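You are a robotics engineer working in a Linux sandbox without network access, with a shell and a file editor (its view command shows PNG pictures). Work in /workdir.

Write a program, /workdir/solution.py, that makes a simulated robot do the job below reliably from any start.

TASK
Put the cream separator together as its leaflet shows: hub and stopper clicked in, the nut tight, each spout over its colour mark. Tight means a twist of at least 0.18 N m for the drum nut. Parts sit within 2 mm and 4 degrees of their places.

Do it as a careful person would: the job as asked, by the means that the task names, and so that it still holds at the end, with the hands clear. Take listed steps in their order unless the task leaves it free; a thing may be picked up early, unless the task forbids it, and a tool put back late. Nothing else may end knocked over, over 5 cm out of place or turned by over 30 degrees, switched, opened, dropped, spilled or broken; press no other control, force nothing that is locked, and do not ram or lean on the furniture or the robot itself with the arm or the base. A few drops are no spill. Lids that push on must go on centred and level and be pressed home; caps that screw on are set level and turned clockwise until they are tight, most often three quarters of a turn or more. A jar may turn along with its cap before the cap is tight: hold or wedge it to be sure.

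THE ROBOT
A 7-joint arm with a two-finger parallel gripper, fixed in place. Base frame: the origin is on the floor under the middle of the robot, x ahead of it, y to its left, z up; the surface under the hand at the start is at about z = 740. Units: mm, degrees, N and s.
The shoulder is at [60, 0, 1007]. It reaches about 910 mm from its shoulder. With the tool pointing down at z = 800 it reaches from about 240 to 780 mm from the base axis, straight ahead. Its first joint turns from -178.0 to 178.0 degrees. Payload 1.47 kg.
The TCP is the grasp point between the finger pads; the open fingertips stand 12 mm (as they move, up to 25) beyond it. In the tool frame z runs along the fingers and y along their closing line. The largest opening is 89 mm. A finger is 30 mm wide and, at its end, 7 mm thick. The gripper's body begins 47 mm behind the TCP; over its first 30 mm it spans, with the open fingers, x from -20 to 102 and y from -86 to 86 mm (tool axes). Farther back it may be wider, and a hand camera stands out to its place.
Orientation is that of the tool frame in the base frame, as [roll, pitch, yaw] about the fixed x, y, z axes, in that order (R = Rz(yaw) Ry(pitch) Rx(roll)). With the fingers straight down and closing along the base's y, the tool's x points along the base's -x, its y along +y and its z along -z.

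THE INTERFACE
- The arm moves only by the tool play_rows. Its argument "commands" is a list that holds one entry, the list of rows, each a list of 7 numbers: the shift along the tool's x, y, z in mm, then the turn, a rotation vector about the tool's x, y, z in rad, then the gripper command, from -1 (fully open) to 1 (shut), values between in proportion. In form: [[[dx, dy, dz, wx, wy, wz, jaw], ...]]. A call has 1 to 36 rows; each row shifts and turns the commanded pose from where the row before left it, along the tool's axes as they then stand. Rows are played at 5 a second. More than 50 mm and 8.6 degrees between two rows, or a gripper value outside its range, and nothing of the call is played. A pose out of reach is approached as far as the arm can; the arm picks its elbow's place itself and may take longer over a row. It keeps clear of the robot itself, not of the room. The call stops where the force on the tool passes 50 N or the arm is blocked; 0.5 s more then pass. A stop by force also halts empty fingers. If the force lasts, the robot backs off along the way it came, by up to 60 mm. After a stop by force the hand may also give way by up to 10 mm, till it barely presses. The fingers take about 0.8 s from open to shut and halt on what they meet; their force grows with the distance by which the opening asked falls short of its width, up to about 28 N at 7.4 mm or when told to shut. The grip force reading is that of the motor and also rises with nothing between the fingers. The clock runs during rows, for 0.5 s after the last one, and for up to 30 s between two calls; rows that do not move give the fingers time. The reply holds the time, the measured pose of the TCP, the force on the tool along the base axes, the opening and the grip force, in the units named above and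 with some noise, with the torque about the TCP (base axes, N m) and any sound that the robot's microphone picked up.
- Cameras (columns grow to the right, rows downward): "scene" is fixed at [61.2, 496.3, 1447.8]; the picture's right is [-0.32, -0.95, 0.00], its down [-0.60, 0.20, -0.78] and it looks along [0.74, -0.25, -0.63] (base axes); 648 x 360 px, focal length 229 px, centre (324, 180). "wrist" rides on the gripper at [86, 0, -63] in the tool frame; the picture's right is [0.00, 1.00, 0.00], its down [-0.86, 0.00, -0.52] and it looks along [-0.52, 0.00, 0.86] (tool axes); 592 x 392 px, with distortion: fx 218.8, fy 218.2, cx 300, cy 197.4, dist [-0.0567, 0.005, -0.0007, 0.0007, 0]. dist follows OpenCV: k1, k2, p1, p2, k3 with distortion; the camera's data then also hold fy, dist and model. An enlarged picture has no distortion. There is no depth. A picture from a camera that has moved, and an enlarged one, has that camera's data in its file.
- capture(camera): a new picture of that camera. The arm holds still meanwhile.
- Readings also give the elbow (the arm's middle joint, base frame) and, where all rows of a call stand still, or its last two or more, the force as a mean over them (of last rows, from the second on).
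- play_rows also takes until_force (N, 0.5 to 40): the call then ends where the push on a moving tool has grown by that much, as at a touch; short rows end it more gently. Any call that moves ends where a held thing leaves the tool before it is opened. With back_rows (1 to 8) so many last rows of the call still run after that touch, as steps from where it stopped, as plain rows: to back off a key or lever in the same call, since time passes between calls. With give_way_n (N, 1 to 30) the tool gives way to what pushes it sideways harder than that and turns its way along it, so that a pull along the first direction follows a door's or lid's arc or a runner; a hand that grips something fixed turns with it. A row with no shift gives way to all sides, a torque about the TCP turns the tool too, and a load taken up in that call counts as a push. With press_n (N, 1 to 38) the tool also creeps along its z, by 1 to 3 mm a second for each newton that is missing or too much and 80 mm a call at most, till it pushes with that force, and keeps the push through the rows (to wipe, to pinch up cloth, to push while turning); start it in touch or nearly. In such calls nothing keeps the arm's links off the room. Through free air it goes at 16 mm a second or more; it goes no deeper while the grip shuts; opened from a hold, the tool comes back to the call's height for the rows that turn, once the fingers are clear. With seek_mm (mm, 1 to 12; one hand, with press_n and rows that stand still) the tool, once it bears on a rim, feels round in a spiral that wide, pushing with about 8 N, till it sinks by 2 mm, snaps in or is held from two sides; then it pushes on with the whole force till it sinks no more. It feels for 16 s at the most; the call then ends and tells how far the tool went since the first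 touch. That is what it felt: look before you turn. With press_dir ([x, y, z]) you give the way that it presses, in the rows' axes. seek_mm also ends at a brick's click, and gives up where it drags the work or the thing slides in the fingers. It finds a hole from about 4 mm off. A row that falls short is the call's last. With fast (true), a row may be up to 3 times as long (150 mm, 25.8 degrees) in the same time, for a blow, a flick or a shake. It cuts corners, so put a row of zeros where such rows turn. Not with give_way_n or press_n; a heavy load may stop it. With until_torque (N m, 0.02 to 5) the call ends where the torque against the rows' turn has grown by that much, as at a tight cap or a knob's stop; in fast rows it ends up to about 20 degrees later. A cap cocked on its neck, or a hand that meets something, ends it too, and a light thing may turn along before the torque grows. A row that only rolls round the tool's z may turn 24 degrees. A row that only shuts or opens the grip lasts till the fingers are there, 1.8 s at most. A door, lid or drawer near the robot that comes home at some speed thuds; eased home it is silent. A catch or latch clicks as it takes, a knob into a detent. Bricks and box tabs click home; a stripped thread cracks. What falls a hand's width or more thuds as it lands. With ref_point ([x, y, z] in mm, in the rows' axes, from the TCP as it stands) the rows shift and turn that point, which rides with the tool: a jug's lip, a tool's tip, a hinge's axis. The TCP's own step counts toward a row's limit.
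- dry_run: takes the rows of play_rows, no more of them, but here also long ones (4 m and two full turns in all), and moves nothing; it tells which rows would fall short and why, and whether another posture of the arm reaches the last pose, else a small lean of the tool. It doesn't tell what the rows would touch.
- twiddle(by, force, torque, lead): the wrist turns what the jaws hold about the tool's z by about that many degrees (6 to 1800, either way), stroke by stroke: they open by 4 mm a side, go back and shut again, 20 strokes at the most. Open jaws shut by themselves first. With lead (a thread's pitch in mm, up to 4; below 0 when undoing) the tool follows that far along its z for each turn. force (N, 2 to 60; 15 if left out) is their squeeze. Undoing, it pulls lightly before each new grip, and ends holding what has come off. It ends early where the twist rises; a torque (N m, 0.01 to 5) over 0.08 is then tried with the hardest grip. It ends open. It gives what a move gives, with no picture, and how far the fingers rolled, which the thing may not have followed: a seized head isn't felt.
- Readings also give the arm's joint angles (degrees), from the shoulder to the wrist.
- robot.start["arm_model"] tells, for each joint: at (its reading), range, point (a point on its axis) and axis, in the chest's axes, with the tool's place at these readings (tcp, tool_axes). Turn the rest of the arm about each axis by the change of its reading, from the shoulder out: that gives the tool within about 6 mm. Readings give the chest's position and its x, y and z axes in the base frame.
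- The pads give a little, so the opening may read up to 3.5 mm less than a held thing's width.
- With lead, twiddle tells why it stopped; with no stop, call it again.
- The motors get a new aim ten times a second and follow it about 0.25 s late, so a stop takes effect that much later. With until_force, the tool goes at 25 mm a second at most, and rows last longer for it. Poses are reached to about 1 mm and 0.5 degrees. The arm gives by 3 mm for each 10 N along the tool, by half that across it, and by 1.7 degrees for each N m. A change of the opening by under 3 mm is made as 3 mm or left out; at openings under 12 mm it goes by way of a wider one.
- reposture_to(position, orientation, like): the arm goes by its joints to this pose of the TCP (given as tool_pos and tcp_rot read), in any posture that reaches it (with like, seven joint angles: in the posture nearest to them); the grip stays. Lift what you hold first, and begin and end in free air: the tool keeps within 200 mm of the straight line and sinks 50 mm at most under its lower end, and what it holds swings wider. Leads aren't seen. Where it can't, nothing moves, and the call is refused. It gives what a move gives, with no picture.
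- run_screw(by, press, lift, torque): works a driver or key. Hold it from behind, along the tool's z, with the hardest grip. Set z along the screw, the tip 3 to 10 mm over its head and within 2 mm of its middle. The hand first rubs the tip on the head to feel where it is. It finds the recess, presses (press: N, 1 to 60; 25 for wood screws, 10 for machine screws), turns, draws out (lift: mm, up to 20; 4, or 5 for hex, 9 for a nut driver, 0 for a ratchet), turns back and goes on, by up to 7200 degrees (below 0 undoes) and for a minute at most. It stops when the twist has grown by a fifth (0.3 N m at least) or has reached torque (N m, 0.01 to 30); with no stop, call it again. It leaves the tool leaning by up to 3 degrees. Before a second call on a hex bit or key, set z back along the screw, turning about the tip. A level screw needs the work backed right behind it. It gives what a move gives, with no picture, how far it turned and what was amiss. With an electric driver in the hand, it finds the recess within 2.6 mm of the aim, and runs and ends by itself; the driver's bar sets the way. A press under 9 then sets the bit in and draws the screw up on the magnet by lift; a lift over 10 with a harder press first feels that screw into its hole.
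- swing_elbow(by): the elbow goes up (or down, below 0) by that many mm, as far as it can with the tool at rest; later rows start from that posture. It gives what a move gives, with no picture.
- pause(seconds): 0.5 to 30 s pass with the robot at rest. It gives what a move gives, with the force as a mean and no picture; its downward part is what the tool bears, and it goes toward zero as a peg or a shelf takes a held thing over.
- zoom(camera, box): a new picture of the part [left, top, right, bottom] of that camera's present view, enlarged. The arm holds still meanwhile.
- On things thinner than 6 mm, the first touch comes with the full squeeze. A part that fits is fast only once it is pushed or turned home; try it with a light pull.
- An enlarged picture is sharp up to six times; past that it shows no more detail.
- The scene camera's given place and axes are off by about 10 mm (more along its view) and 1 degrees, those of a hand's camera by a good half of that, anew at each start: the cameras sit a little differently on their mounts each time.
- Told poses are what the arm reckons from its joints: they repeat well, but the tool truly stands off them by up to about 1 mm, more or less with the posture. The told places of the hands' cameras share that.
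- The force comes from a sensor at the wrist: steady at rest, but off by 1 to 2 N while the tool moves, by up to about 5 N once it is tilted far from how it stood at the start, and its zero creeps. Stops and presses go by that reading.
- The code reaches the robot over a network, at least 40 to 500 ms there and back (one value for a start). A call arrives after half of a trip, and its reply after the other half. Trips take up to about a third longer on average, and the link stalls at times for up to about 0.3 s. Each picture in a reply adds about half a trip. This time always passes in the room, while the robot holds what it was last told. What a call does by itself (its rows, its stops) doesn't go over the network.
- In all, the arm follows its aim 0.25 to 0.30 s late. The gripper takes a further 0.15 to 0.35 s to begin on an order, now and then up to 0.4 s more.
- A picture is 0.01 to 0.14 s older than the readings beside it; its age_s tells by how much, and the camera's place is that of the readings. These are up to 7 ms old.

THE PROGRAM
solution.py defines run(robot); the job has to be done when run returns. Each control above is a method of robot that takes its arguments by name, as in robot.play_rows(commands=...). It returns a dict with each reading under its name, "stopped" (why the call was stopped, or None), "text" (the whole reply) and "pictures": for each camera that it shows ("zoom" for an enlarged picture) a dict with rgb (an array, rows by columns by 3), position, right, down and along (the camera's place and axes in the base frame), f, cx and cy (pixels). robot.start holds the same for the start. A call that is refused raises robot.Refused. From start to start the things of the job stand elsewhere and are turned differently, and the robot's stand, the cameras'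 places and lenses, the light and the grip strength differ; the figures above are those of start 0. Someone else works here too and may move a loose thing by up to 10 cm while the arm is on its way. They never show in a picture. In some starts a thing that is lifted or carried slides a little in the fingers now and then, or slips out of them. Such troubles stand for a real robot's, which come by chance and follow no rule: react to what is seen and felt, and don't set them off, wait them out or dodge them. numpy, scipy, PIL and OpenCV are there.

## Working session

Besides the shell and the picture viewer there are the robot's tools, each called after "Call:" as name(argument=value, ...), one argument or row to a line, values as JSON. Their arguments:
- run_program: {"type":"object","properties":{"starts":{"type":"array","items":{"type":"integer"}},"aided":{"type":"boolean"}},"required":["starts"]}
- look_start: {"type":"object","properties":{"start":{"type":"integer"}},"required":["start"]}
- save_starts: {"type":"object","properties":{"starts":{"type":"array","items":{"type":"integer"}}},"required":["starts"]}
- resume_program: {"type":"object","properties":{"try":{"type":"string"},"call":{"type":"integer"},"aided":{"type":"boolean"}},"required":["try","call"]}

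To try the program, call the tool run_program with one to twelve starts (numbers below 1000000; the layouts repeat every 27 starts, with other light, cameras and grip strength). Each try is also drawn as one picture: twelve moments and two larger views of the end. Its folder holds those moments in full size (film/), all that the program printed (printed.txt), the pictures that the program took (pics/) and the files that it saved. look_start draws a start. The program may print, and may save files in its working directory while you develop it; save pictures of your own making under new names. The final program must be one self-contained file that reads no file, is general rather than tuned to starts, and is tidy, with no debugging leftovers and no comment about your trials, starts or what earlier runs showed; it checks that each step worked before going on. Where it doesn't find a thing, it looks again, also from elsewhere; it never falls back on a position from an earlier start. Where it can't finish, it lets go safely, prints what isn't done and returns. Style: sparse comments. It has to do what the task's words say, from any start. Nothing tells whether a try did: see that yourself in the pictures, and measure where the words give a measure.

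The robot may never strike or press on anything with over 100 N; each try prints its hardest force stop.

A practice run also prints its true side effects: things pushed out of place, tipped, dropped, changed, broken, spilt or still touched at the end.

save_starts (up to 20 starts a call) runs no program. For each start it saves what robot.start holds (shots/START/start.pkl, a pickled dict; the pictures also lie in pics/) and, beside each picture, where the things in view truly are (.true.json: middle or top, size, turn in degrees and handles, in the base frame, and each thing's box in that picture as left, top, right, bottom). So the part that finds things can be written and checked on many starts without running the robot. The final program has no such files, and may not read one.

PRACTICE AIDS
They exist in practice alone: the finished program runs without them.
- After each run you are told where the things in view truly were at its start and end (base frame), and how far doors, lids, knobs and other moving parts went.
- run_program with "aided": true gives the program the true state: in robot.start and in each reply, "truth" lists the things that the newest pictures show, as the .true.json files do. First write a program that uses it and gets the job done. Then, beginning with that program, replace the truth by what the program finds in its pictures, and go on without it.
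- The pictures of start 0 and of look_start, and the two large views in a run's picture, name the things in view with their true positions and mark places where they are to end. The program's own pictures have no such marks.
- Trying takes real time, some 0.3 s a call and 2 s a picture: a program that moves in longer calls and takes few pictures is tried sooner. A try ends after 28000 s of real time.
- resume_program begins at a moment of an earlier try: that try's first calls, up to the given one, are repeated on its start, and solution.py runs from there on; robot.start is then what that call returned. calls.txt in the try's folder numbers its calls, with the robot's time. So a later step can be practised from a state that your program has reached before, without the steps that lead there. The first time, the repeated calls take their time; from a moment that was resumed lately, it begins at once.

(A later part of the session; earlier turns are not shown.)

```bash
cd /workdir; cat src/h_worker.py
```

```text
# ---------------------------------------------------------------- moving about and looking

class Mishap(Exception):
    """Something is not as it was taken to be; the step can be tried again."""


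class Stuck(Exception):
    """The job can't go on."""


def slant(toward, degrees):
    """A direction that points down, tipped toward a bearing."""
    return heading(toward) * np.sin(np.radians(degrees)) - UP * np.cos(np.radians(degrees))


def around(centre, reach, height=0.):
    return centre + np.vstack([heading(np.arange(0, 360, 30.)) * reach + UP * z for z in (0, height)])


class Worker:
    def __init__(self, robot):
        self.robot, self.arm, self.camera = robot, Arm(robot), Camera(robot.start)
        self.kinematics = self.arm.kinematics
        self.scene = Scene(self.kinematics.shoulder)
        self.held, self.grip, self.shots, self.last_seen = None, None, [], {}

    def azimuth(self, point):
        return bearing(point - self.scene.shoulder)

    def effort(self, poses, *others):
        """Joint angles for the poses and what it costs to get there, and to the poses beside them."""
        q, cost = self.kinematics.reach(poses)
        cost = cost + np.abs(q - self.arm.joints) @ [.5, .2, 0, .2, .3, .3, .35]
        for beside in others:
            cost += .5 * self.kinematics.solve([b.p for b in beside], [b.R for b in beside], q)[1]
        return q, cost

    def choose(self, poses, costs=0., least=20., ample=45., opening=None):
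        room = Room(self.scene)
        q, effort = self.effort(poses)
        best, _ = cheapest(costs + effort, lambda i: crowding(min(room.gaps(
            poses[i], opening or self.arm.opening, self.held, self.kinematics.links(q[i]))), least, ample))
        if best is None:
            raise Mishap('there is no room for the hand')
        return poses[best]

    def check_hold(self):
        if self.held and self.arm.opening < .45 * self.grip.width:
            shape, self.held = self.held.shape, None
            back = (self.last_seen[shape] - self.arm.pose.p) * [1, 1, 0]
            self.last_seen[shape] = self.arm.pose.p + unit(back) * min(norm(back), 80)
            raise Mishap(f'the {shape.name} slipped out of the fingers')

    def route(self, goal):
        """A way to the goal on which the joints turn evenly, raised where it passes over things."""
        arm, room = self.arm, Room(self.scene)
        end = self.kinematics.reach([goal])[0][0]
        count = int(max(norm(goal.p - arm.pose.p) / 25, np.abs(end - arm.joints)[4:].max() / .13,
                        abs(wrap(self.azimuth(goal.p) - self.azimuth(arm.pose.p))) / 3)) + 2
        t = np.linspace(0, 1, count)[:, None]
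        q = arm.joints + t * (end - arm.joints)
        p, R, links, _ = self.kinematics.forward(q)
        sag = np.linspace(arm.pose.p[2], goal.p[2], count) - p[:, 2]
        p += ((1 - t) * (arm.pose.p - p[0]) + t * (goal.p - p[-1])) * [1, 1, 0] + UP * sag[:, None]
        R[0], R[-1] = arm.pose.R, goal.R

        def gap(i, lift=0):
            return min(room.gaps(Pose(p[i] + UP * lift, R[i]), arm.opening, self.held, links[i] + UP * (sag[i] + lift)))

        way = np.r_[0, np.cumsum(norm(np.diff(p, axis=0)) + 100 * norm(np.diff(R[..., 0], axis=0)))]
        need = np.minimum(np.minimum(gap(0) + .3 * way, gap(-1) + .3 * (way[-1] - way)), 26) - 1
        lifts = np.array([next((lift for lift in range(0, 330, 15) if gap(i, lift) >= need[i]), 0) for i in range(count)])
        last = gap(-1)
        z = np.pad(np.where(lifts > 0, p[:, 2] + lifts, 0), 1)
        z = np.maximum(p[:, 2], np.max([z[:-2], z[1:-1], z[2:]], 0))
        p[:, 2] = np.minimum(np.maximum.accumulate(z), np.maximum.accumulate(z[::-1])[::-1])
        for _ in range(5):
            far = ~np.isfinite(self.kinematics.solve(p, R, q)[1]) & (norm((p - self.scene.shoulder)[:, :2]) > 550)
            if not far.any():
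                break
            p[far] -= 10 * heading(self.azimuth(p[far]))
        return [Pose(*pose) for pose in zip(p, R)] + [goal], end, last

    def travel(self, goal):
        arm = self.arm
        for attempt in range(4):
            path, joints, gap = self.route(goal)
            path.reverse()
            slow = 1
            while gap < 35 and slow < len(path) and norm(path[slow].p - goal.p) < 35 - gap:
                slow += 1
            if gap >= 35:
                arm.move(*path[::-1], step=36.)
            elif arm.move(*path[:slow - 1:-1], step=36.):
                arm.feel(*path[slow - 1::-1], force=8., step=5.)
            self.check_hold()
            off = max(norm(arm.pose.p - goal.p), 2 * angle(arm.pose.R.T, goal.R.T).max())
            if off < 3:
                return
            if arm.stopped and 'force' in arm.stopped:
                arm.shift(UP * 30)
                raise Mishap('the hand met something on its way')
            if attempt and arm.shift(UP * 80):
                arm.jump(goal.shifted(UP * 80), joints)
        raise Mishap('the arm does not get there')

    def photo(self, points=None):
        height, width = self.camera.picture['rgb'].shape[:2]
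        box = [0, 0, width, height] if points is None else self.camera.box(self.arm.pose, points)
        view = View(self.robot.zoom(camera='wrist', box=box)['pictures']['zoom'], self.camera, self.arm.opening)
        self.shots.append((self.arm.pose, view.told))
        return view

    def in_sight(self, tool, points):
        """The share of the points that the camera would see from that pose of the tool."""
        eye, load = tool * self.camera.mount, tool * self.held.pose
        x, y, z = eye.local(points).T
        hidden = boxes_block(hand_boxes(self.arm.opening)[:13], tool.local(points), self.camera.mount.p)
        hidden |= self.held.shape.blocks(load.local(points), load.local(eye.p))
        return np.mean((np.abs(x) < 1.1 * z) & (np.abs(y) < .8 * z) & ~hidden)

    def look(self, points, along, distance=270., aim=(0, -.2), yaw=None):
        """Brings the camera to see the points along about that direction, and takes a picture."""
        target, poses, costs = (points.min(0) + points.max(0)) / 2, [], []
        while self.held and aim[1] > -.65 and not self.in_sight(Pose(), self.camera.mount([[0, 300 * aim[1] + 60, 300]])):
            aim = 0, aim[1] - .15
        for turned, pitch, more in product(range(0, 360, 15), range(-30, 70, 10), (0, 50, 110)):
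            R = tool_down(turned, pitch)
            eye = Pose(R=R) * self.camera.mount
            ray = eye.R @ unit([*aim, 1])
            poses.append(Pose(target - (distance + more) * ray - eye.p, R))
            costs.append((angle(ray, along) / 8) ** 2 + more / 20 + (0 if yaw is None else (wrap(turned - yaw) / 20) ** 2))
            for shape, pose in self.scene.tower[::4]:
                if norm((pose.p - target)[:2]) > 90:
                    line = np.linspace(target, target - distance * ray, 12)
                    costs[-1] += 3 * np.any((norm((line - pose.p)[:, :2]) < 90) & (line[:, 2] < pose.p[2] + shape.height))
        if not self.held and self.arm.jaw > -1:
            self.arm.grip(FULLY_OPEN)
        self.travel(self.choose(poses, np.array(costs), 35., 60.))
        return self.photo(points)

    def scan(self, spots, sides=(-70, 70), reach=125.):
        views = []
        for side in sides:
            views += [self.look(around(spot, reach, 30), slant(self.azimuth(spot) + side, 20)) for spot in spots]
            spots = spots[::-1]
        return views

    def sweep(self, azimuths, height):
        """Wide pictures of the table, looking out from the robot."""
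        views = []
        for azimuth in sorted(azimuths, key=lambda azimuth: abs(azimuth - self.azimuth(self.arm.pose.p))):
            pose = Pose(at_height(self.scene.shoulder, height) + 450 * heading(azimuth), tool_down(azimuth, 36))
            if self.arm.jump(pose, self.kinematics.reach([pose])[0][0]):
                views.append(self.photo())
        return views

    def get_bearings(self):
        """Finds the boards and the housing, and on the housing the camera's true place."""
        scene, views = self.scene, []
        grid, overview = level_grid(at_height(scene.shoulder, MAT), 800), SceneView(self.robot.start, self.camera)
        green = grid[colour_share('green', [overview], grid, 9) > .5]
        middle = self.azimuth(np.vstack([green, self.arm.pose.p]).mean(0))
        for spread, height in (24, 1030), (12, 1075), (32, 1060):
            views += self.sweep([middle - spread, middle, middle + spread], height)
            views += self.sweep([self.azimuth(board.p) for board in find_boards(views, scene.shoulder)], height + 20)
            boards = find_boards(views, scene.shoulder)
            if boards:
                grid = level_grid(at_height((boards[0].p + boards[1].p) / 2, TABLE + 4), 400, 6.)
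                found = [thing for view in views for thing in detect([HOUSING], [view], grid)]
                if found:
                    break
        else:
            raise Stuck('the boards and the housing were not found')
        scene.lay_out(boards, views)
        self.align_camera(max(found, key=lambda thing: thing.score * thing.views[0].scale(thing.middle)).pose.p)
        self.arm.offset = self.camera.register(self.shots)
        self.arm.rest()
        scene.lay_out(find_boards(views, scene.shoulder) or boards, views)

    def align_camera(self, spot):
        stations = [(-130, 15, 230, (.45, -.3)), (-80, 25, 200, (-.5, -.25)), (-30, 20, 300, (.7, -.45)),
                    (10, -10, 190, (0, -.1)), (50, 25, 290, (-.7, -.4)), (95, 5, 210, (0, -.45)), (140, 20, 240, (.3, -.1))]
        sightings = []
        for _ in range(4):
            for yaw, tip, distance, aim in stations:
                yaw += self.azimuth(spot)
                view = self.look(around(at_height(spot, TABLE), 100, 100), slant(yaw + 180, tip), distance, aim, yaw)
                for shape, pose in detect([HOUSING], [view], level_grid(at_height(spot, TABLE + 4), 130)):
                    thing = judge(shape, Pose(pose(shape.middle) - shape.middle), [view], slack=(20, 20, 20, 1))
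                    sightings.append((view, view.pose.local(thing.pose((0, 0, 90)))))
                    spot = thing.pose.p
            stations.reverse()
            if len(sightings) >= 6:
                spot, errors = calibrate(self.camera, sightings[-9:])
                far = [view for (view, _), error in zip(sightings[-9:], errors) if error < 1.5]
                if len(far) > .8 * len(errors) and self.align_closely(spot, far):
                    return
        raise Stuck('the housing could not be measured')

    def align_closely(self, spot, far):
        """Adds views from as near as the work is done; tells whether the housing stood still for them."""
        near = []
        for yaw in (-135, -45, 45, 135)[::1 if self.arm.joints[6] > 0 else -1]:
            self.travel(Pose(spot + UP * 130, tool_down(self.azimuth(spot) + yaw)))
            near.append(self.photo(around(spot + UP * 90, 62)))
        self.scene.base = Pose(refine_camera(self.camera, far + near, spot))
        return all(judge(HOUSING, self.scene.base, [view], (), 1., (.2, .2, .2, .1)).score > .25 for view in near)

    def survey(self, shapes, sides=(-70, 70), lost=()):
        """Looks over the whole table for the shapes; takes what it finds as the loose things."""
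        scene = self.scene
        left, right = scene.boards
        spots = [left((x, y, 0)) for x, y in ((-105, -100), (-105, 115), (105, -100), (105, 115))]
        spots += [(left((0, 150, 0)) + right((0, 150, 0))) / 2]
        spots += [right((x, y, 0)) for x, y in ((-95, 110), (-95, -95), (105, 110), (105, -95))]
        views = self.scan(spots, sides)
        scene.boards = find_boards(views, scene.shoulder) or scene.boards
        self.place_tower(views_of(scene.tower[0], views), 8.)
        scene.loose = []
        grid = level_grid(at_height((left.p + right.p) / 2, TABLE + 6), 620)
        scene.loose = detect(shapes, views, grid, scene.others(), lost, scene.on_table(grid))
        scene.unknown_top = None
        scene.place_boards(views)
        return views

    def search(self, shapes, spot, sides):
        """Looks around a spot for the shapes, and adds what it finds to the loose things."""
        spot = at_height(spot, TABLE + 6)
        grid, views = level_grid(spot, 200), self.scan([spot], sides, 140.)
        found = detect(shapes, views, grid, self.scene.others(), shapes, self.scene.on_table(grid))
        self.scene.loose += found
        return found

    def place_tower(self, views, reach=3., others=()):
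        """Brings the tower's place up to date; tells whether it showed there."""
        scene = self.scene
        starts = [scene.base] + [scene.base.shifted(heading(a) * reach) for a in range(0, 360, 90) if reach > 3]
        slack = (10, 10, .02, .01, .01) if reach > 3 else (.6, .6, .03, .01, .01)
        pose, share = max((fit(scene.showing, start, views, 3., slack, [*scene.loose, *others]) for start in starts),
                          key=lambda result: result[1])
        if share > .25:
            scene.base = Pose(at_height(pose.p, scene.base.p[2]))
        return share > .25

    def gauge(self, turned=180):
        """Measures the tower's parts across two lines of sight, as that is where a picture is most exact."""
        scene = self.scene
        for _ in range(3):
            toward = self.azimuth(scene.base.p) + turned
            sides = sorted((toward - 45, toward + 45), key=lambda side: heading(side) @ self.arm.pose.p)
            views = [self.look(around(scene.base.p, 85, scene.top), slant(side, 38), 200 + scene.top / 2) for side in sides]
            if self.place_tower(views) and self.place_parts(views) and self.place_parts(views):
                return views
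            self.find_tower()
        raise Stuck('the housing could not be measured')

    def place_parts(self, views):
        scene, things, moves = self.scene, self.scene.others(), []
        across = np.array([unit(np.cross(UP, view.pose.p - scene.base.p)) for view in views])
        for thing in things[len(scene.loose):]:
            fits = [judge(*thing, [view], [t for t in things if t is not thing], 2.5, (2, 2, .02, .01)) for view in views]
            seen = np.sum([found.pose.p - thing.pose.p for found in fits] * across, 1)
            sure = min(found.score for found in fits) > .17
            moves.append(np.linalg.solve(across.T @ across + .02 * np.eye(3), seen @ across) if sure else None)
        if moves[0] is None:
            return False
        scene.base = scene.base.shifted(moves[0])
        for (shape, place), move in zip(scene.showing, moves):
            if shape in ROAMING and move is not None:
                place.p += move - moves[0]
        return True

    def find_tower(self):
        """Looks for the housing afresh, with all that is on it."""
        scene = self.scene
        spot, top = scene.base.p, scene.top
        for side in (180, 90, -90, 0):
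            view = self.look(around(spot, 170, top), slant(self.azimuth(spot) + side, 15), 330.)
            shape, place = max(scene.showing, key=lambda part: (part[0].radius > 50, part[1].p[2]))
            for guess in guesses(shape, [view], level_grid(spot + place.p + UP * 4, 150), (0,), 3):
                scene.base = Pose(at_height(guess.middle, spot[2]), scene.base.R)
                if self.place_tower([view], 8.):
                    return
            scene.base = Pose(spot, scene.base.R)
        raise Stuck('the housing is no longer to be found')
```

```bash
cd /workdir; cat src/d_detect.py; cat src/e_scene.py
```

```text
# ---------------------------------------------------------------- finding things

class Thing:
    def __init__(self, shape, pose, score=0., views=()):
        self.shape, self.pose, self.score, self.views = shape, pose, score, list(views)

    @property
    def middle(self):
        return self.pose(self.shape.middle)

    @property
    def cloud(self):
        return self.pose(self.shape.cloud)

    def __iter__(self):
        return iter((self.shape, self.pose))

    def overlaps(self, other):
        """Whether the two would take up the same room, or one would be a detail of the other."""
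        small, big = sorted((self, other), key=lambda t: t.shape.extent)
        if norm(small.middle - big.middle) > small.shape.extent + big.shape.extent + 50:
            return False
        if GASKET in (small.shape, big.shape) and {small.shape, big.shape} & {DISC, NECKED, NUT}:
            return False
        p = big.pose.local(small.cloud)
        inside = norm(p[:, :2]) < big.shape.girth[np.clip(p[:, 2], 0, big.shape.height).astype(int)] - 1
        if big.shape.has_chute:
            inside |= (np.abs(p[:, 0] - 85) < 28) & (np.abs(p[:, 1]) < 10)
        return np.mean(inside & (p[:, 2] > -6) & (p[:, 2] < big.shape.height + 6)) > .2


def level_grid(centre, reach, step=4.):
    x = np.arange(-reach, reach + step, step)
    return np.stack([*np.meshgrid(x, x), np.zeros((len(x), len(x)))], -1) + centre


def colour_share(colour, views, points, blur=1):
    """For points on a grid, the share of the views that show the colour there."""
    shown = sum(v.colour(colour, points) for v in views)
    seen = sum(sample(v.clear, v.project(points)) for v in views)
    return cv2.blur(shown, (blur, blur)) / (cv2.blur(seen, (blur, blur)) + .1)


def guesses(shape, views, grid, rests, count, allowed=True):
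    """The likeliest rough poses of a shape that rests at about the grid's level."""
    size = int(shape.extent / norm(grid[0, 1] - grid[0, 0])) * 2 + 1
    share = colour_share(shape.colour, views, grid + UP * min(shape.height / 2, shape.radius), size)
    spots = grid[allowed & (share > (.06 if shape in (GASKET, STOPPER) else .14))]
    near = [sample(v.clear, v.project(spots)) > 0 for v in views]
    if shape.radius > 40:
        near = [v.shows(spots + UP * shape.height) | n for v, n in zip(views, near)]
    rows = []
    for tilt in rests if len(spots) else ():
        for yaw in range(0, 360, 15) if tilt % 180 else (0,):
            R = turn(UP, yaw) @ turn(Y_AXIS, tilt)
            for lift in (0,) if tilt % 180 else (-4, 4, 12):
                middles = spots + UP * (lift + shape.middle @ R[2] - shape.lowest(R))
                total = np.zeros((3, len(spots)))
                for view, some in zip(views, near):
                    if some.any():
                        total[:, some] += view.likeness(shape, R[:, 2], middles[some])
                score = np.maximum(total[0], 0) * (total[1] + .1 * total[2]) / (total[2] + .4) ** 2
                rows += [(score[i], middles[i], R) for i in np.argsort(-score)[:40 * count]]
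    found = []
    for score, middle, R in sorted(rows, key=lambda row: -row[0]):
        if found and (len(found) == count or score < .25 * found[0].score):
            break
        if all(norm(middle - t.middle) > .6 * shape.extent or angle(R[:, 2], t.pose.axis) > 50 for t in found):
            found.append(Thing(shape, Pose(middle - R @ shape.middle, R), score))
    return found


def judge(shape, pose, views, others=(), reach=4., slack=(15, 15, 8, 25), frame=np.eye(3)):
    """The shape fitted to the views, scored by edges and colour."""
    pose, share = fit([(shape, Pose())], pose, views, reach, (*slack, .02), others, frame)
    tint = np.concatenate([v.tint(shape, pose, others) for v in views])
    return Thing(shape, pose, share * ramp(tint.sum() / (len(tint) + 1), -.15, .55), views)


def best_of(things):
    return max(things, key=lambda thing: thing.score)


def polish(shape, pose, views, others, slack, frame=np.eye(3), tries=30):
    """Fits from many starts near the pose, since neighbouring edges are easily taken for one another."""
    random = np.random.default_rng(0)
    best = judge(shape, pose, views, others, 2.5, slack, frame)
    ray = frame @ (unit(pose(shape.middle) - views[0].pose.p) @ frame * np.minimum(np.array(slack[:3]) / 3, 1))
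    for i in range(3 * tries):
        if i >= tries and best.score > .62:
            break
        start, size = (best.pose, .5) if i % 2 else (pose, 1.)
        x = size * random.normal(size=6)
        start = start.shifted(frame @ (x[:3] * slack[:3] / 3) + 5 * x[3] * ray)
        start = start.turned(spin(start.R[:, :2] @ np.radians(.6 * slack[3] * x[4:])), start(shape.middle))
        best = max(best, judge(shape, start, views, others, 2.5 * size, slack, frame),
                   key=lambda thing: thing.score - .008 * norm(thing.middle - pose(shape.middle)))
    return best


def aim_chute(thing, views, others=(), span=12.):
    """Turns a spout about its axis to where its chute shows; tells whether it does show."""
    step = max(span / 45, .5)

    def evidence(pose):
        rows = [v.misfit(thing.shape, pose, 1.2 * step, others) for v in views]
        edges = sum(np.sum((w * c * robust(e, 2 * step))[norm(pose.local(p)[:, :2]) > 60]) for p, _, e, w, c in rows)
        bed = pose([(x, y, 14) for x in range(62, 110, 6) for y in (-7, 0, 7)])
        tint = np.concatenate([v.colour(thing.shape.colour, bed[v.shows(bed)]) for v in views])
        return edges * tint.sum() / (len(tint) + 1)

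    poses = [thing.pose * Pose(R=turn(UP, a)) for a in np.arange(-span, span + step, step)]
    scores = np.convolve([evidence(pose) for pose in poses], [.25, .5, .25], 'same')
    if scores.max() < 5:
        return False
    thing.pose = poses[np.argmax(scores)]
    return step == .5 or aim_chute(thing, views, others)


def settle(thing, views, others=(), levels=(TABLE, MAT, MAT + 8), tries=0):
    """Fits a thing as standing on one of the levels, and as leaning any way; keeps the best."""
    shape, pose = thing
    poses = [pose] + [pose.turned(turn(heading(a), 16), thing.middle) for a in range(0, 360, 72)]
    leaning = best_of([judge(shape, start, views, others) for start in poses])
    fits = [leaning, polish(shape, leaning.pose, views, others, (6, 6, 6, 8), tries=tries)] if tries else [leaning]
    for z in levels if abs(leaning.pose.axis[2]) > .9 else ():
        for start in (thing, leaning):
            R = swing(start.pose.axis, UP * np.sign(leaning.pose.axis[2])) @ start.pose.R
            level = Pose(at_height(start.middle, z - shape.lowest(R)), R)
            fits.append(judge(shape, level, views, others, slack=(15, 15, .05, .03)))
            fits[-1].score *= 1.07
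    best = best_of(fits)
    best.pose = Pose(best.pose.p, swing(pose.axis, best.pose.axis) @ pose.R)
    return best


def views_of(thing, views, most=3):
    """The views that show most of a thing."""
    worth = [v.shows(thing.cloud[::9]).mean() ** 2 * v.scale(thing.middle) for v in views]
    return [views[i] for i in np.argsort(worth)[::-1][:most] if worth[i] > .3 * max(worth)]


def candidates(shape, count, views, grid, known, fallen, allowed):
    rests = shape.rests + shape.falls * fallen
    for other in known:
        if other.shape is not GASKET:
            allowed = allowed & (norm((grid - other.middle)[..., :2]) > .8 * min(other.shape.radius, other.shape.extent / 1.5))
    for guess in guesses(shape, views, grid, rests, count * (1 + fallen), allowed):
        good = views_of(guess, views)
        if good and not any(guess.overlaps(t) for t in known):
            thing = settle(guess, good, known)
            if shape.has_chute:
                shown = aim_chute(thing, good, known, 180.)
                thing = settle(thing, good, known)
                thing.score *= 1 if shown else .6
            if min(abs(thing.pose.tilt - rest) for rest in rests) < 50:
                yield thing


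def detect(shapes, views, grid, known=(), lost=(), allowed=True):
    """Finds the shapes (one entry for each thing sought) among the known things; the plain ones first."""
    found, left = [], list(shapes)
    for least, more in ((.4, 3), (.27, 6)):
        things = [thing for shape in dict.fromkeys(left) for thing in candidates(
            shape, 2 * left.count(shape) + more, views, grid, [*known, *found], shape in lost, allowed)]
        for thing in sorted(things, key=lambda t: -t.score * t.shape.extent ** .3):
            if thing.shape in left and thing.score > least and not any(thing.overlaps(t) for t in (*known, *found)):
                found.append(thing)
                left.remove(thing.shape)
    return found


def find_boards(views, shoulder):
    """The two green boards, left one first, each with its y axis pointing away from the robot."""
    grid, square = level_grid(at_height(shoulder, MAT), 950), level_grid(np.zeros(3), 240)
    green, wood = (np.float32(colour_share(colour, views, grid)) for colour in ('green', 'warm'))
    score, yaws, boards = np.zeros(green.shape), np.zeros(green.shape), []
    for yaw in np.arange(0, 90, 1.5):
        out = np.abs(square @ turn(UP, yaw)).max(-1)
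        inside, beside = np.float32(out < 162), np.float32((out >= 162) & (out < 190))
        match = (cv2.filter2D(green - .5 * wood, -1, inside) - cv2.filter2D(green, -1, beside)) / inside.sum()
        score, yaws = np.maximum(score, match), np.where(match > score, yaw, yaws)
    for _ in range(2):
        spot = np.unravel_index(np.argmax(score), score.shape)
        if score[spot] < .1:
            return []
        boards.append((grid[spot], yaws[spot]))
        score[np.abs(norm(grid - grid[spot]) - 550) > 120] = 0
    boards.sort(key=lambda board: -bearing(board[0] - shoulder))
    along = bearing(boards[1][0] - boards[0][0])
    return [Pose(p, turn(UP, along + (yaw - along + 45) % 90 - 45)) for p, yaw in boards]


def find_border(board, side, views):
    """Where the table's wood ends on one side of a board, as a frame whose y axis points beyond."""
    strip = np.c_[np.arange(-200, 201, 8.), np.zeros(51), np.full(51, TABLE - MAT)]
    lines = [board * Pose(R=turn(UP, side + yaw)) * Pose((0, y, 0))
             for y in range(185, 400, 3) for yaw in np.arange(-14, 14.1, 1.5)]
    before, beyond = (np.array([line(strip + [0, y, 0]) for line in lines]) for y in (-5, 5))
    score = sum(v.colour('warm', before) * v.colour('grey', beyond) for v in views)
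    return lines[int(np.argmax(np.minimum(score, 2).sum(1)))].shifted(UP * (TABLE - MAT))


def mark_bearing(colour, base, views, others):
    """The bearing of the triangle of that colour on the housing's side, or None."""
    bearings, z = np.arange(0, 360, .25), np.arange(28., 70.)[:, None]
    out = heading(bearings)
    points = base.p + out * np.interp(z, (10, 81), (76, 57.2))[..., None] + UP * z[..., None]
    off = np.abs(wrap(bearings))
    half = np.where(z < 42, 18.5, .54 * (66.5 - z))
    inside, around, tip = off < half, (off >= half) & (off < np.maximum(half, 0) + 7), (off < half - 1) & (z > 44)

    def over(mask, values):
        spectrum = np.sum(np.fft.rfft(mask) * np.fft.rfft(values), 0)
        return np.fft.irfft(spectrum) / mask.sum()

    score = np.zeros(len(bearings))
    for view in views:
        seen = view.shows(points.reshape(-1, 3), others).reshape(points.shape[:2])
        seen &= np.sum(unit(view.pose.p - points) * (out + .24 * UP), -1) > .25
        red, own = view.colour('red', points), view.colour(colour, points)
        contrast = over(around, red * seen) + over(inside, (1 - red) * seen) - 1
        score = np.maximum(score, contrast * (over(tip, own * seen) > .4))
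    peak = bearings[np.argmax(score)]
    top = np.maximum(score - score.max() + .05, 0) * (np.abs(wrap(bearings - peak)) < 5)
    return peak + top @ wrap(bearings - peak) / top.sum() if score.max() > .55 else None


def calibrate(camera, sightings):
    """Corrects the camera's place from sightings (view, housing's top in the camera's frame) of the housing."""
    def errors(x):
        fix, rows = Pose(x[:3], spin(x[3:6] / 200)), []
        for view, seen in sightings:
            d, ray = (view.told * fix).local(x[6:] + UP * 90) - seen, unit(seen)
            rows.append(d - .75 * ray * (ray @ d))
        return np.r_[np.ravel(rows), x[:6] * .03, (x[8] - TABLE) * .5]

    view, seen = sightings[-1]
    x = least_squares(errors, np.r_[np.zeros(6), at_height(view.pose(seen), TABLE)], loss='cauchy', f_scale=.6).x
    camera.fix = Pose(x[:3], spin(x[3:6] / 200))
    return x[6:], norm(errors(x)[:-7].reshape(-1, 3))


def refine_camera(camera, views, base):
    """Corrects the camera's place further by the housing's edges in all the views; returns the housing's place."""
    for reach in (3, 2, 1.2, .8, .6, .6):
        H, g = np.diag([.01] * 3 + [300] * 3 + [0, 0, .5]), np.zeros(9)
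        for view in views:
            p, d, error, w, clarity = view.misfit(HOUSING, Pose(base), reach)
            eye, k = view.pose, w * clarity * robust(error, 1.2 * reach)
            J = np.c_[-d @ eye.R, -np.cross(p - eye.p, d) @ eye.R, d]
            k *= 30 / (k.sum() + 10)
            H, g = H + J.T @ (J * k[:, None]), g + J.T @ (k * error)
        x = np.linalg.solve(H, g)
        camera.fix, base = camera.fix * Pose(x[:3], spin(x[3:6])), base + x[6:]
    return base


# ---------------------------------------------------------------- what is where

class Scene:
    def __init__(self, shoulder):
        self.shoulder = shoulder
        self.boards, self.borders, self.screens, self.loose = [], [], [], []
        self.base, self.built = None, [(HOUSING, Pose())]
        self.unknown_top = TABLE + 105

    @property
    def tower(self):
        return [Thing(shape, self.base * place) for shape, place in self.built] if self.base else []

    @property
    def pegs(self):
        return [Thing(PEG, board * Pose(p)) for board in self.boards[:1] for p in PEGS]

    @property
    def showing(self):
        """The parts of the tower that are not shut in by others."""
        shapes = {shape for shape, _ in self.built}
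        hidden = {GASKET, DISC, NECKED} if HOOD in shapes else set()
        hidden |= {HUB, HOOD, NUT} if CHAMBER in shapes else set()
        hidden |= {FLOAT} if BOWL in shapes else set()
        return [(shape, place) for shape, place in self.built if shape not in hidden]

    @property
    def ring(self):
        """The uppermost of the tower's wide parts."""
        return [(shape, place) for shape, place in self.built if shape.radius > 50][-1]

    @property
    def top(self):
        return max(place.p[2] + shape.height for shape, place in self.built)

    def others(self, but=None):
        standing = [Thing(shape, self.base * place) for shape, place in self.showing] if self.base else []
        return [thing for thing in self.loose + standing if thing is not but]

    def lay_out(self, boards, views):
        """Takes the boards' places and finds the leaflets behind them and the wall beside them."""
        self.boards = boards
        leaflet, wall = np.array([[(-330, 0, 0), (330, 200, 310)]]), np.array([[(-900, 0, 0), (900, 200, 900)]])
        self.borders = [find_border(board, 0, views) for board in boards] + [find_border(boards[1], -90, views)]
        self.screens = [(border * Pose(R=turn(X_AXIS, -25)), leaflet) for border in self.borders[:2]]
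        self.screens.append((self.borders[2], wall))
        self.screens.append((Pose(self.shoulder), np.array([[(-80, -80, -300), (80, 80, 120)]])))

    def place_boards(self, views):
        groups = [(BOARDS[0], Pose()), *((PEG, Pose(p)) for p in PEGS)], [(BOARDS[1], Pose())]
        for i, parts in enumerate(groups):
            pose, share = fit(parts, self.boards[i], views, 5., (6, 6, .02, .01, 2), self.others())
            if share > .2:
                self.boards[i] = pose

    def floors(self):
        table = np.array([[(-2000, -2000, 0), (2000, 2000, self.unknown_top or TABLE)]])
        return [(Pose(), table)] + [(pose, board.bars) for pose, board in zip(self.boards, BOARDS)]

    def on_table(self, points):
        left, right, side = (border.local(points) for border in self.borders)
        behind = np.where(np.abs(left[..., 0]) < np.abs(right[..., 0]), left[..., 1], right[..., 1]) > 10
        x, y, _ = np.moveaxis(self.boards[0].local(points), -1, 0)
        return ~behind & (side[..., 1] < 10) & (y > -230) & (x > -380)

    def level(self, points):
        """The height of the surface at each point."""
        level = np.full(points.shape[:-1], TABLE)
        for pose, board in zip(self.boards, BOARDS):
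            p = pose.local(points)[..., :2]
            for low, high in board.bars:
                level[np.all((p > low[:2]) & (p < high[:2]), -1)] = MAT + high[2]
        return level

    def free_places(self, shape, R):
        """Flat places where the shape has room in that orientation, each with how much."""
        left, right = self.boards
        spots = np.array([left((0, depth, 0)) * (1 - along) + right((0, depth, 0)) * along
                          for along, depth in product(np.linspace(-.2, 1.2, 41), range(-120, 181, 20))])
        foot = np.unique(np.round((shape.cloud - shape.middle) @ R.T * [1, 1, 0] / 8), axis=0) * 8
        under = spots[:, None] + foot + 5 * unit(foot)
        levels = self.level(under)
        flat = (np.ptp(levels, axis=1) == 0) & (left.local(under)[..., 1].min(1) > -150)
        taken = cKDTree(np.vstack([thing.cloud for thing in self.others() + self.pegs])[:, :2])
        free = np.minimum(taken.query(under[flat, :, :2], distance_upper_bound=45)[0].min(1), 45)
        return [(Pose(at_height(spot - R @ shape.middle, level - shape.lowest(R)), R), gap)
                for spot, level, gap in zip(spots[flat], levels[flat, 0], free) if gap > 6]


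class Room:
    """Tells how far the hand, and what it holds, would keep from everything else."""

    def __init__(self, scene, but=None):
        self.points = np.vstack([t.cloud for t in scene.others(but) + scene.pegs] + [np.zeros((0, 3))])
        self.floors, self.screens = scene.floors(), scene.screens

    @staticmethod
    def nearest(points, pose, boxes, far=60):
        p = pose.local(points)
        p = p[np.all((p > boxes[:, 0].min(0) - far) & (p < boxes[:, 1].max(0) + far), 1)]
        return box_distance(p, boxes).min(initial=far)

    def clearance(self, points, measure=height_over):
        return min(measure(pose.local(points), boxes).min() for pose, boxes in self.floors)

    def floor(self, tool, opening):
        """How far the finger ends would keep above the surfaces."""
        return self.clearance(tool(finger_ends(opening)))

    def grounded(self, thing, ray):
        """The thing's pose, moved along the line of sight so that it neither sinks into a surface nor hovers."""
        cloud = thing.cloud
        height = self.clearance(cloud, box_distance) + .5
        if height > 0 and len(self.points) and cKDTree(self.points).query(cloud)[0].min() < 5 + height:
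            return thing.pose
        return thing.pose.shifted(-ray * (height - np.clip(height, -.5, .5)) * (abs(height) < 5) / max(ray[2], .5))

    def gaps(self, tool, opening, held=None, links=None):
        """The gap to things and the gap to the surfaces beneath."""
        boxes = hand_boxes(opening)
        outline = tool(np.vstack([corners(boxes).reshape(-1, 3), finger_ends(opening)]))
        gap = self.nearest(self.points, tool, boxes)
        if held:
            outline = np.vstack([outline, (tool * held.pose)(held.shape.cloud[::3])])
            gap = min(gap, self.nearest(self.points, tool * held.pose, held.shape.bounds))
        if links is not None:
            forearm = np.vstack([np.linspace(links[3], links[5], 7), links[6]])
            tall = self.points[self.points[:, 2] > forearm[:, 2].min() - 130][::4]
            gap = min(gap, norm(tall[:, None] - forearm).min(initial=200) - 65, forearm[:, 2].min() - MAT - 65,
                      *(self.nearest(forearm, *screen, 130) - 60 for screen in self.screens[:3]))
        gap = min([gap] + [self.nearest(outline, *screen) - 3 for screen in self.screens])
        return gap, self.clearance(outline)
```

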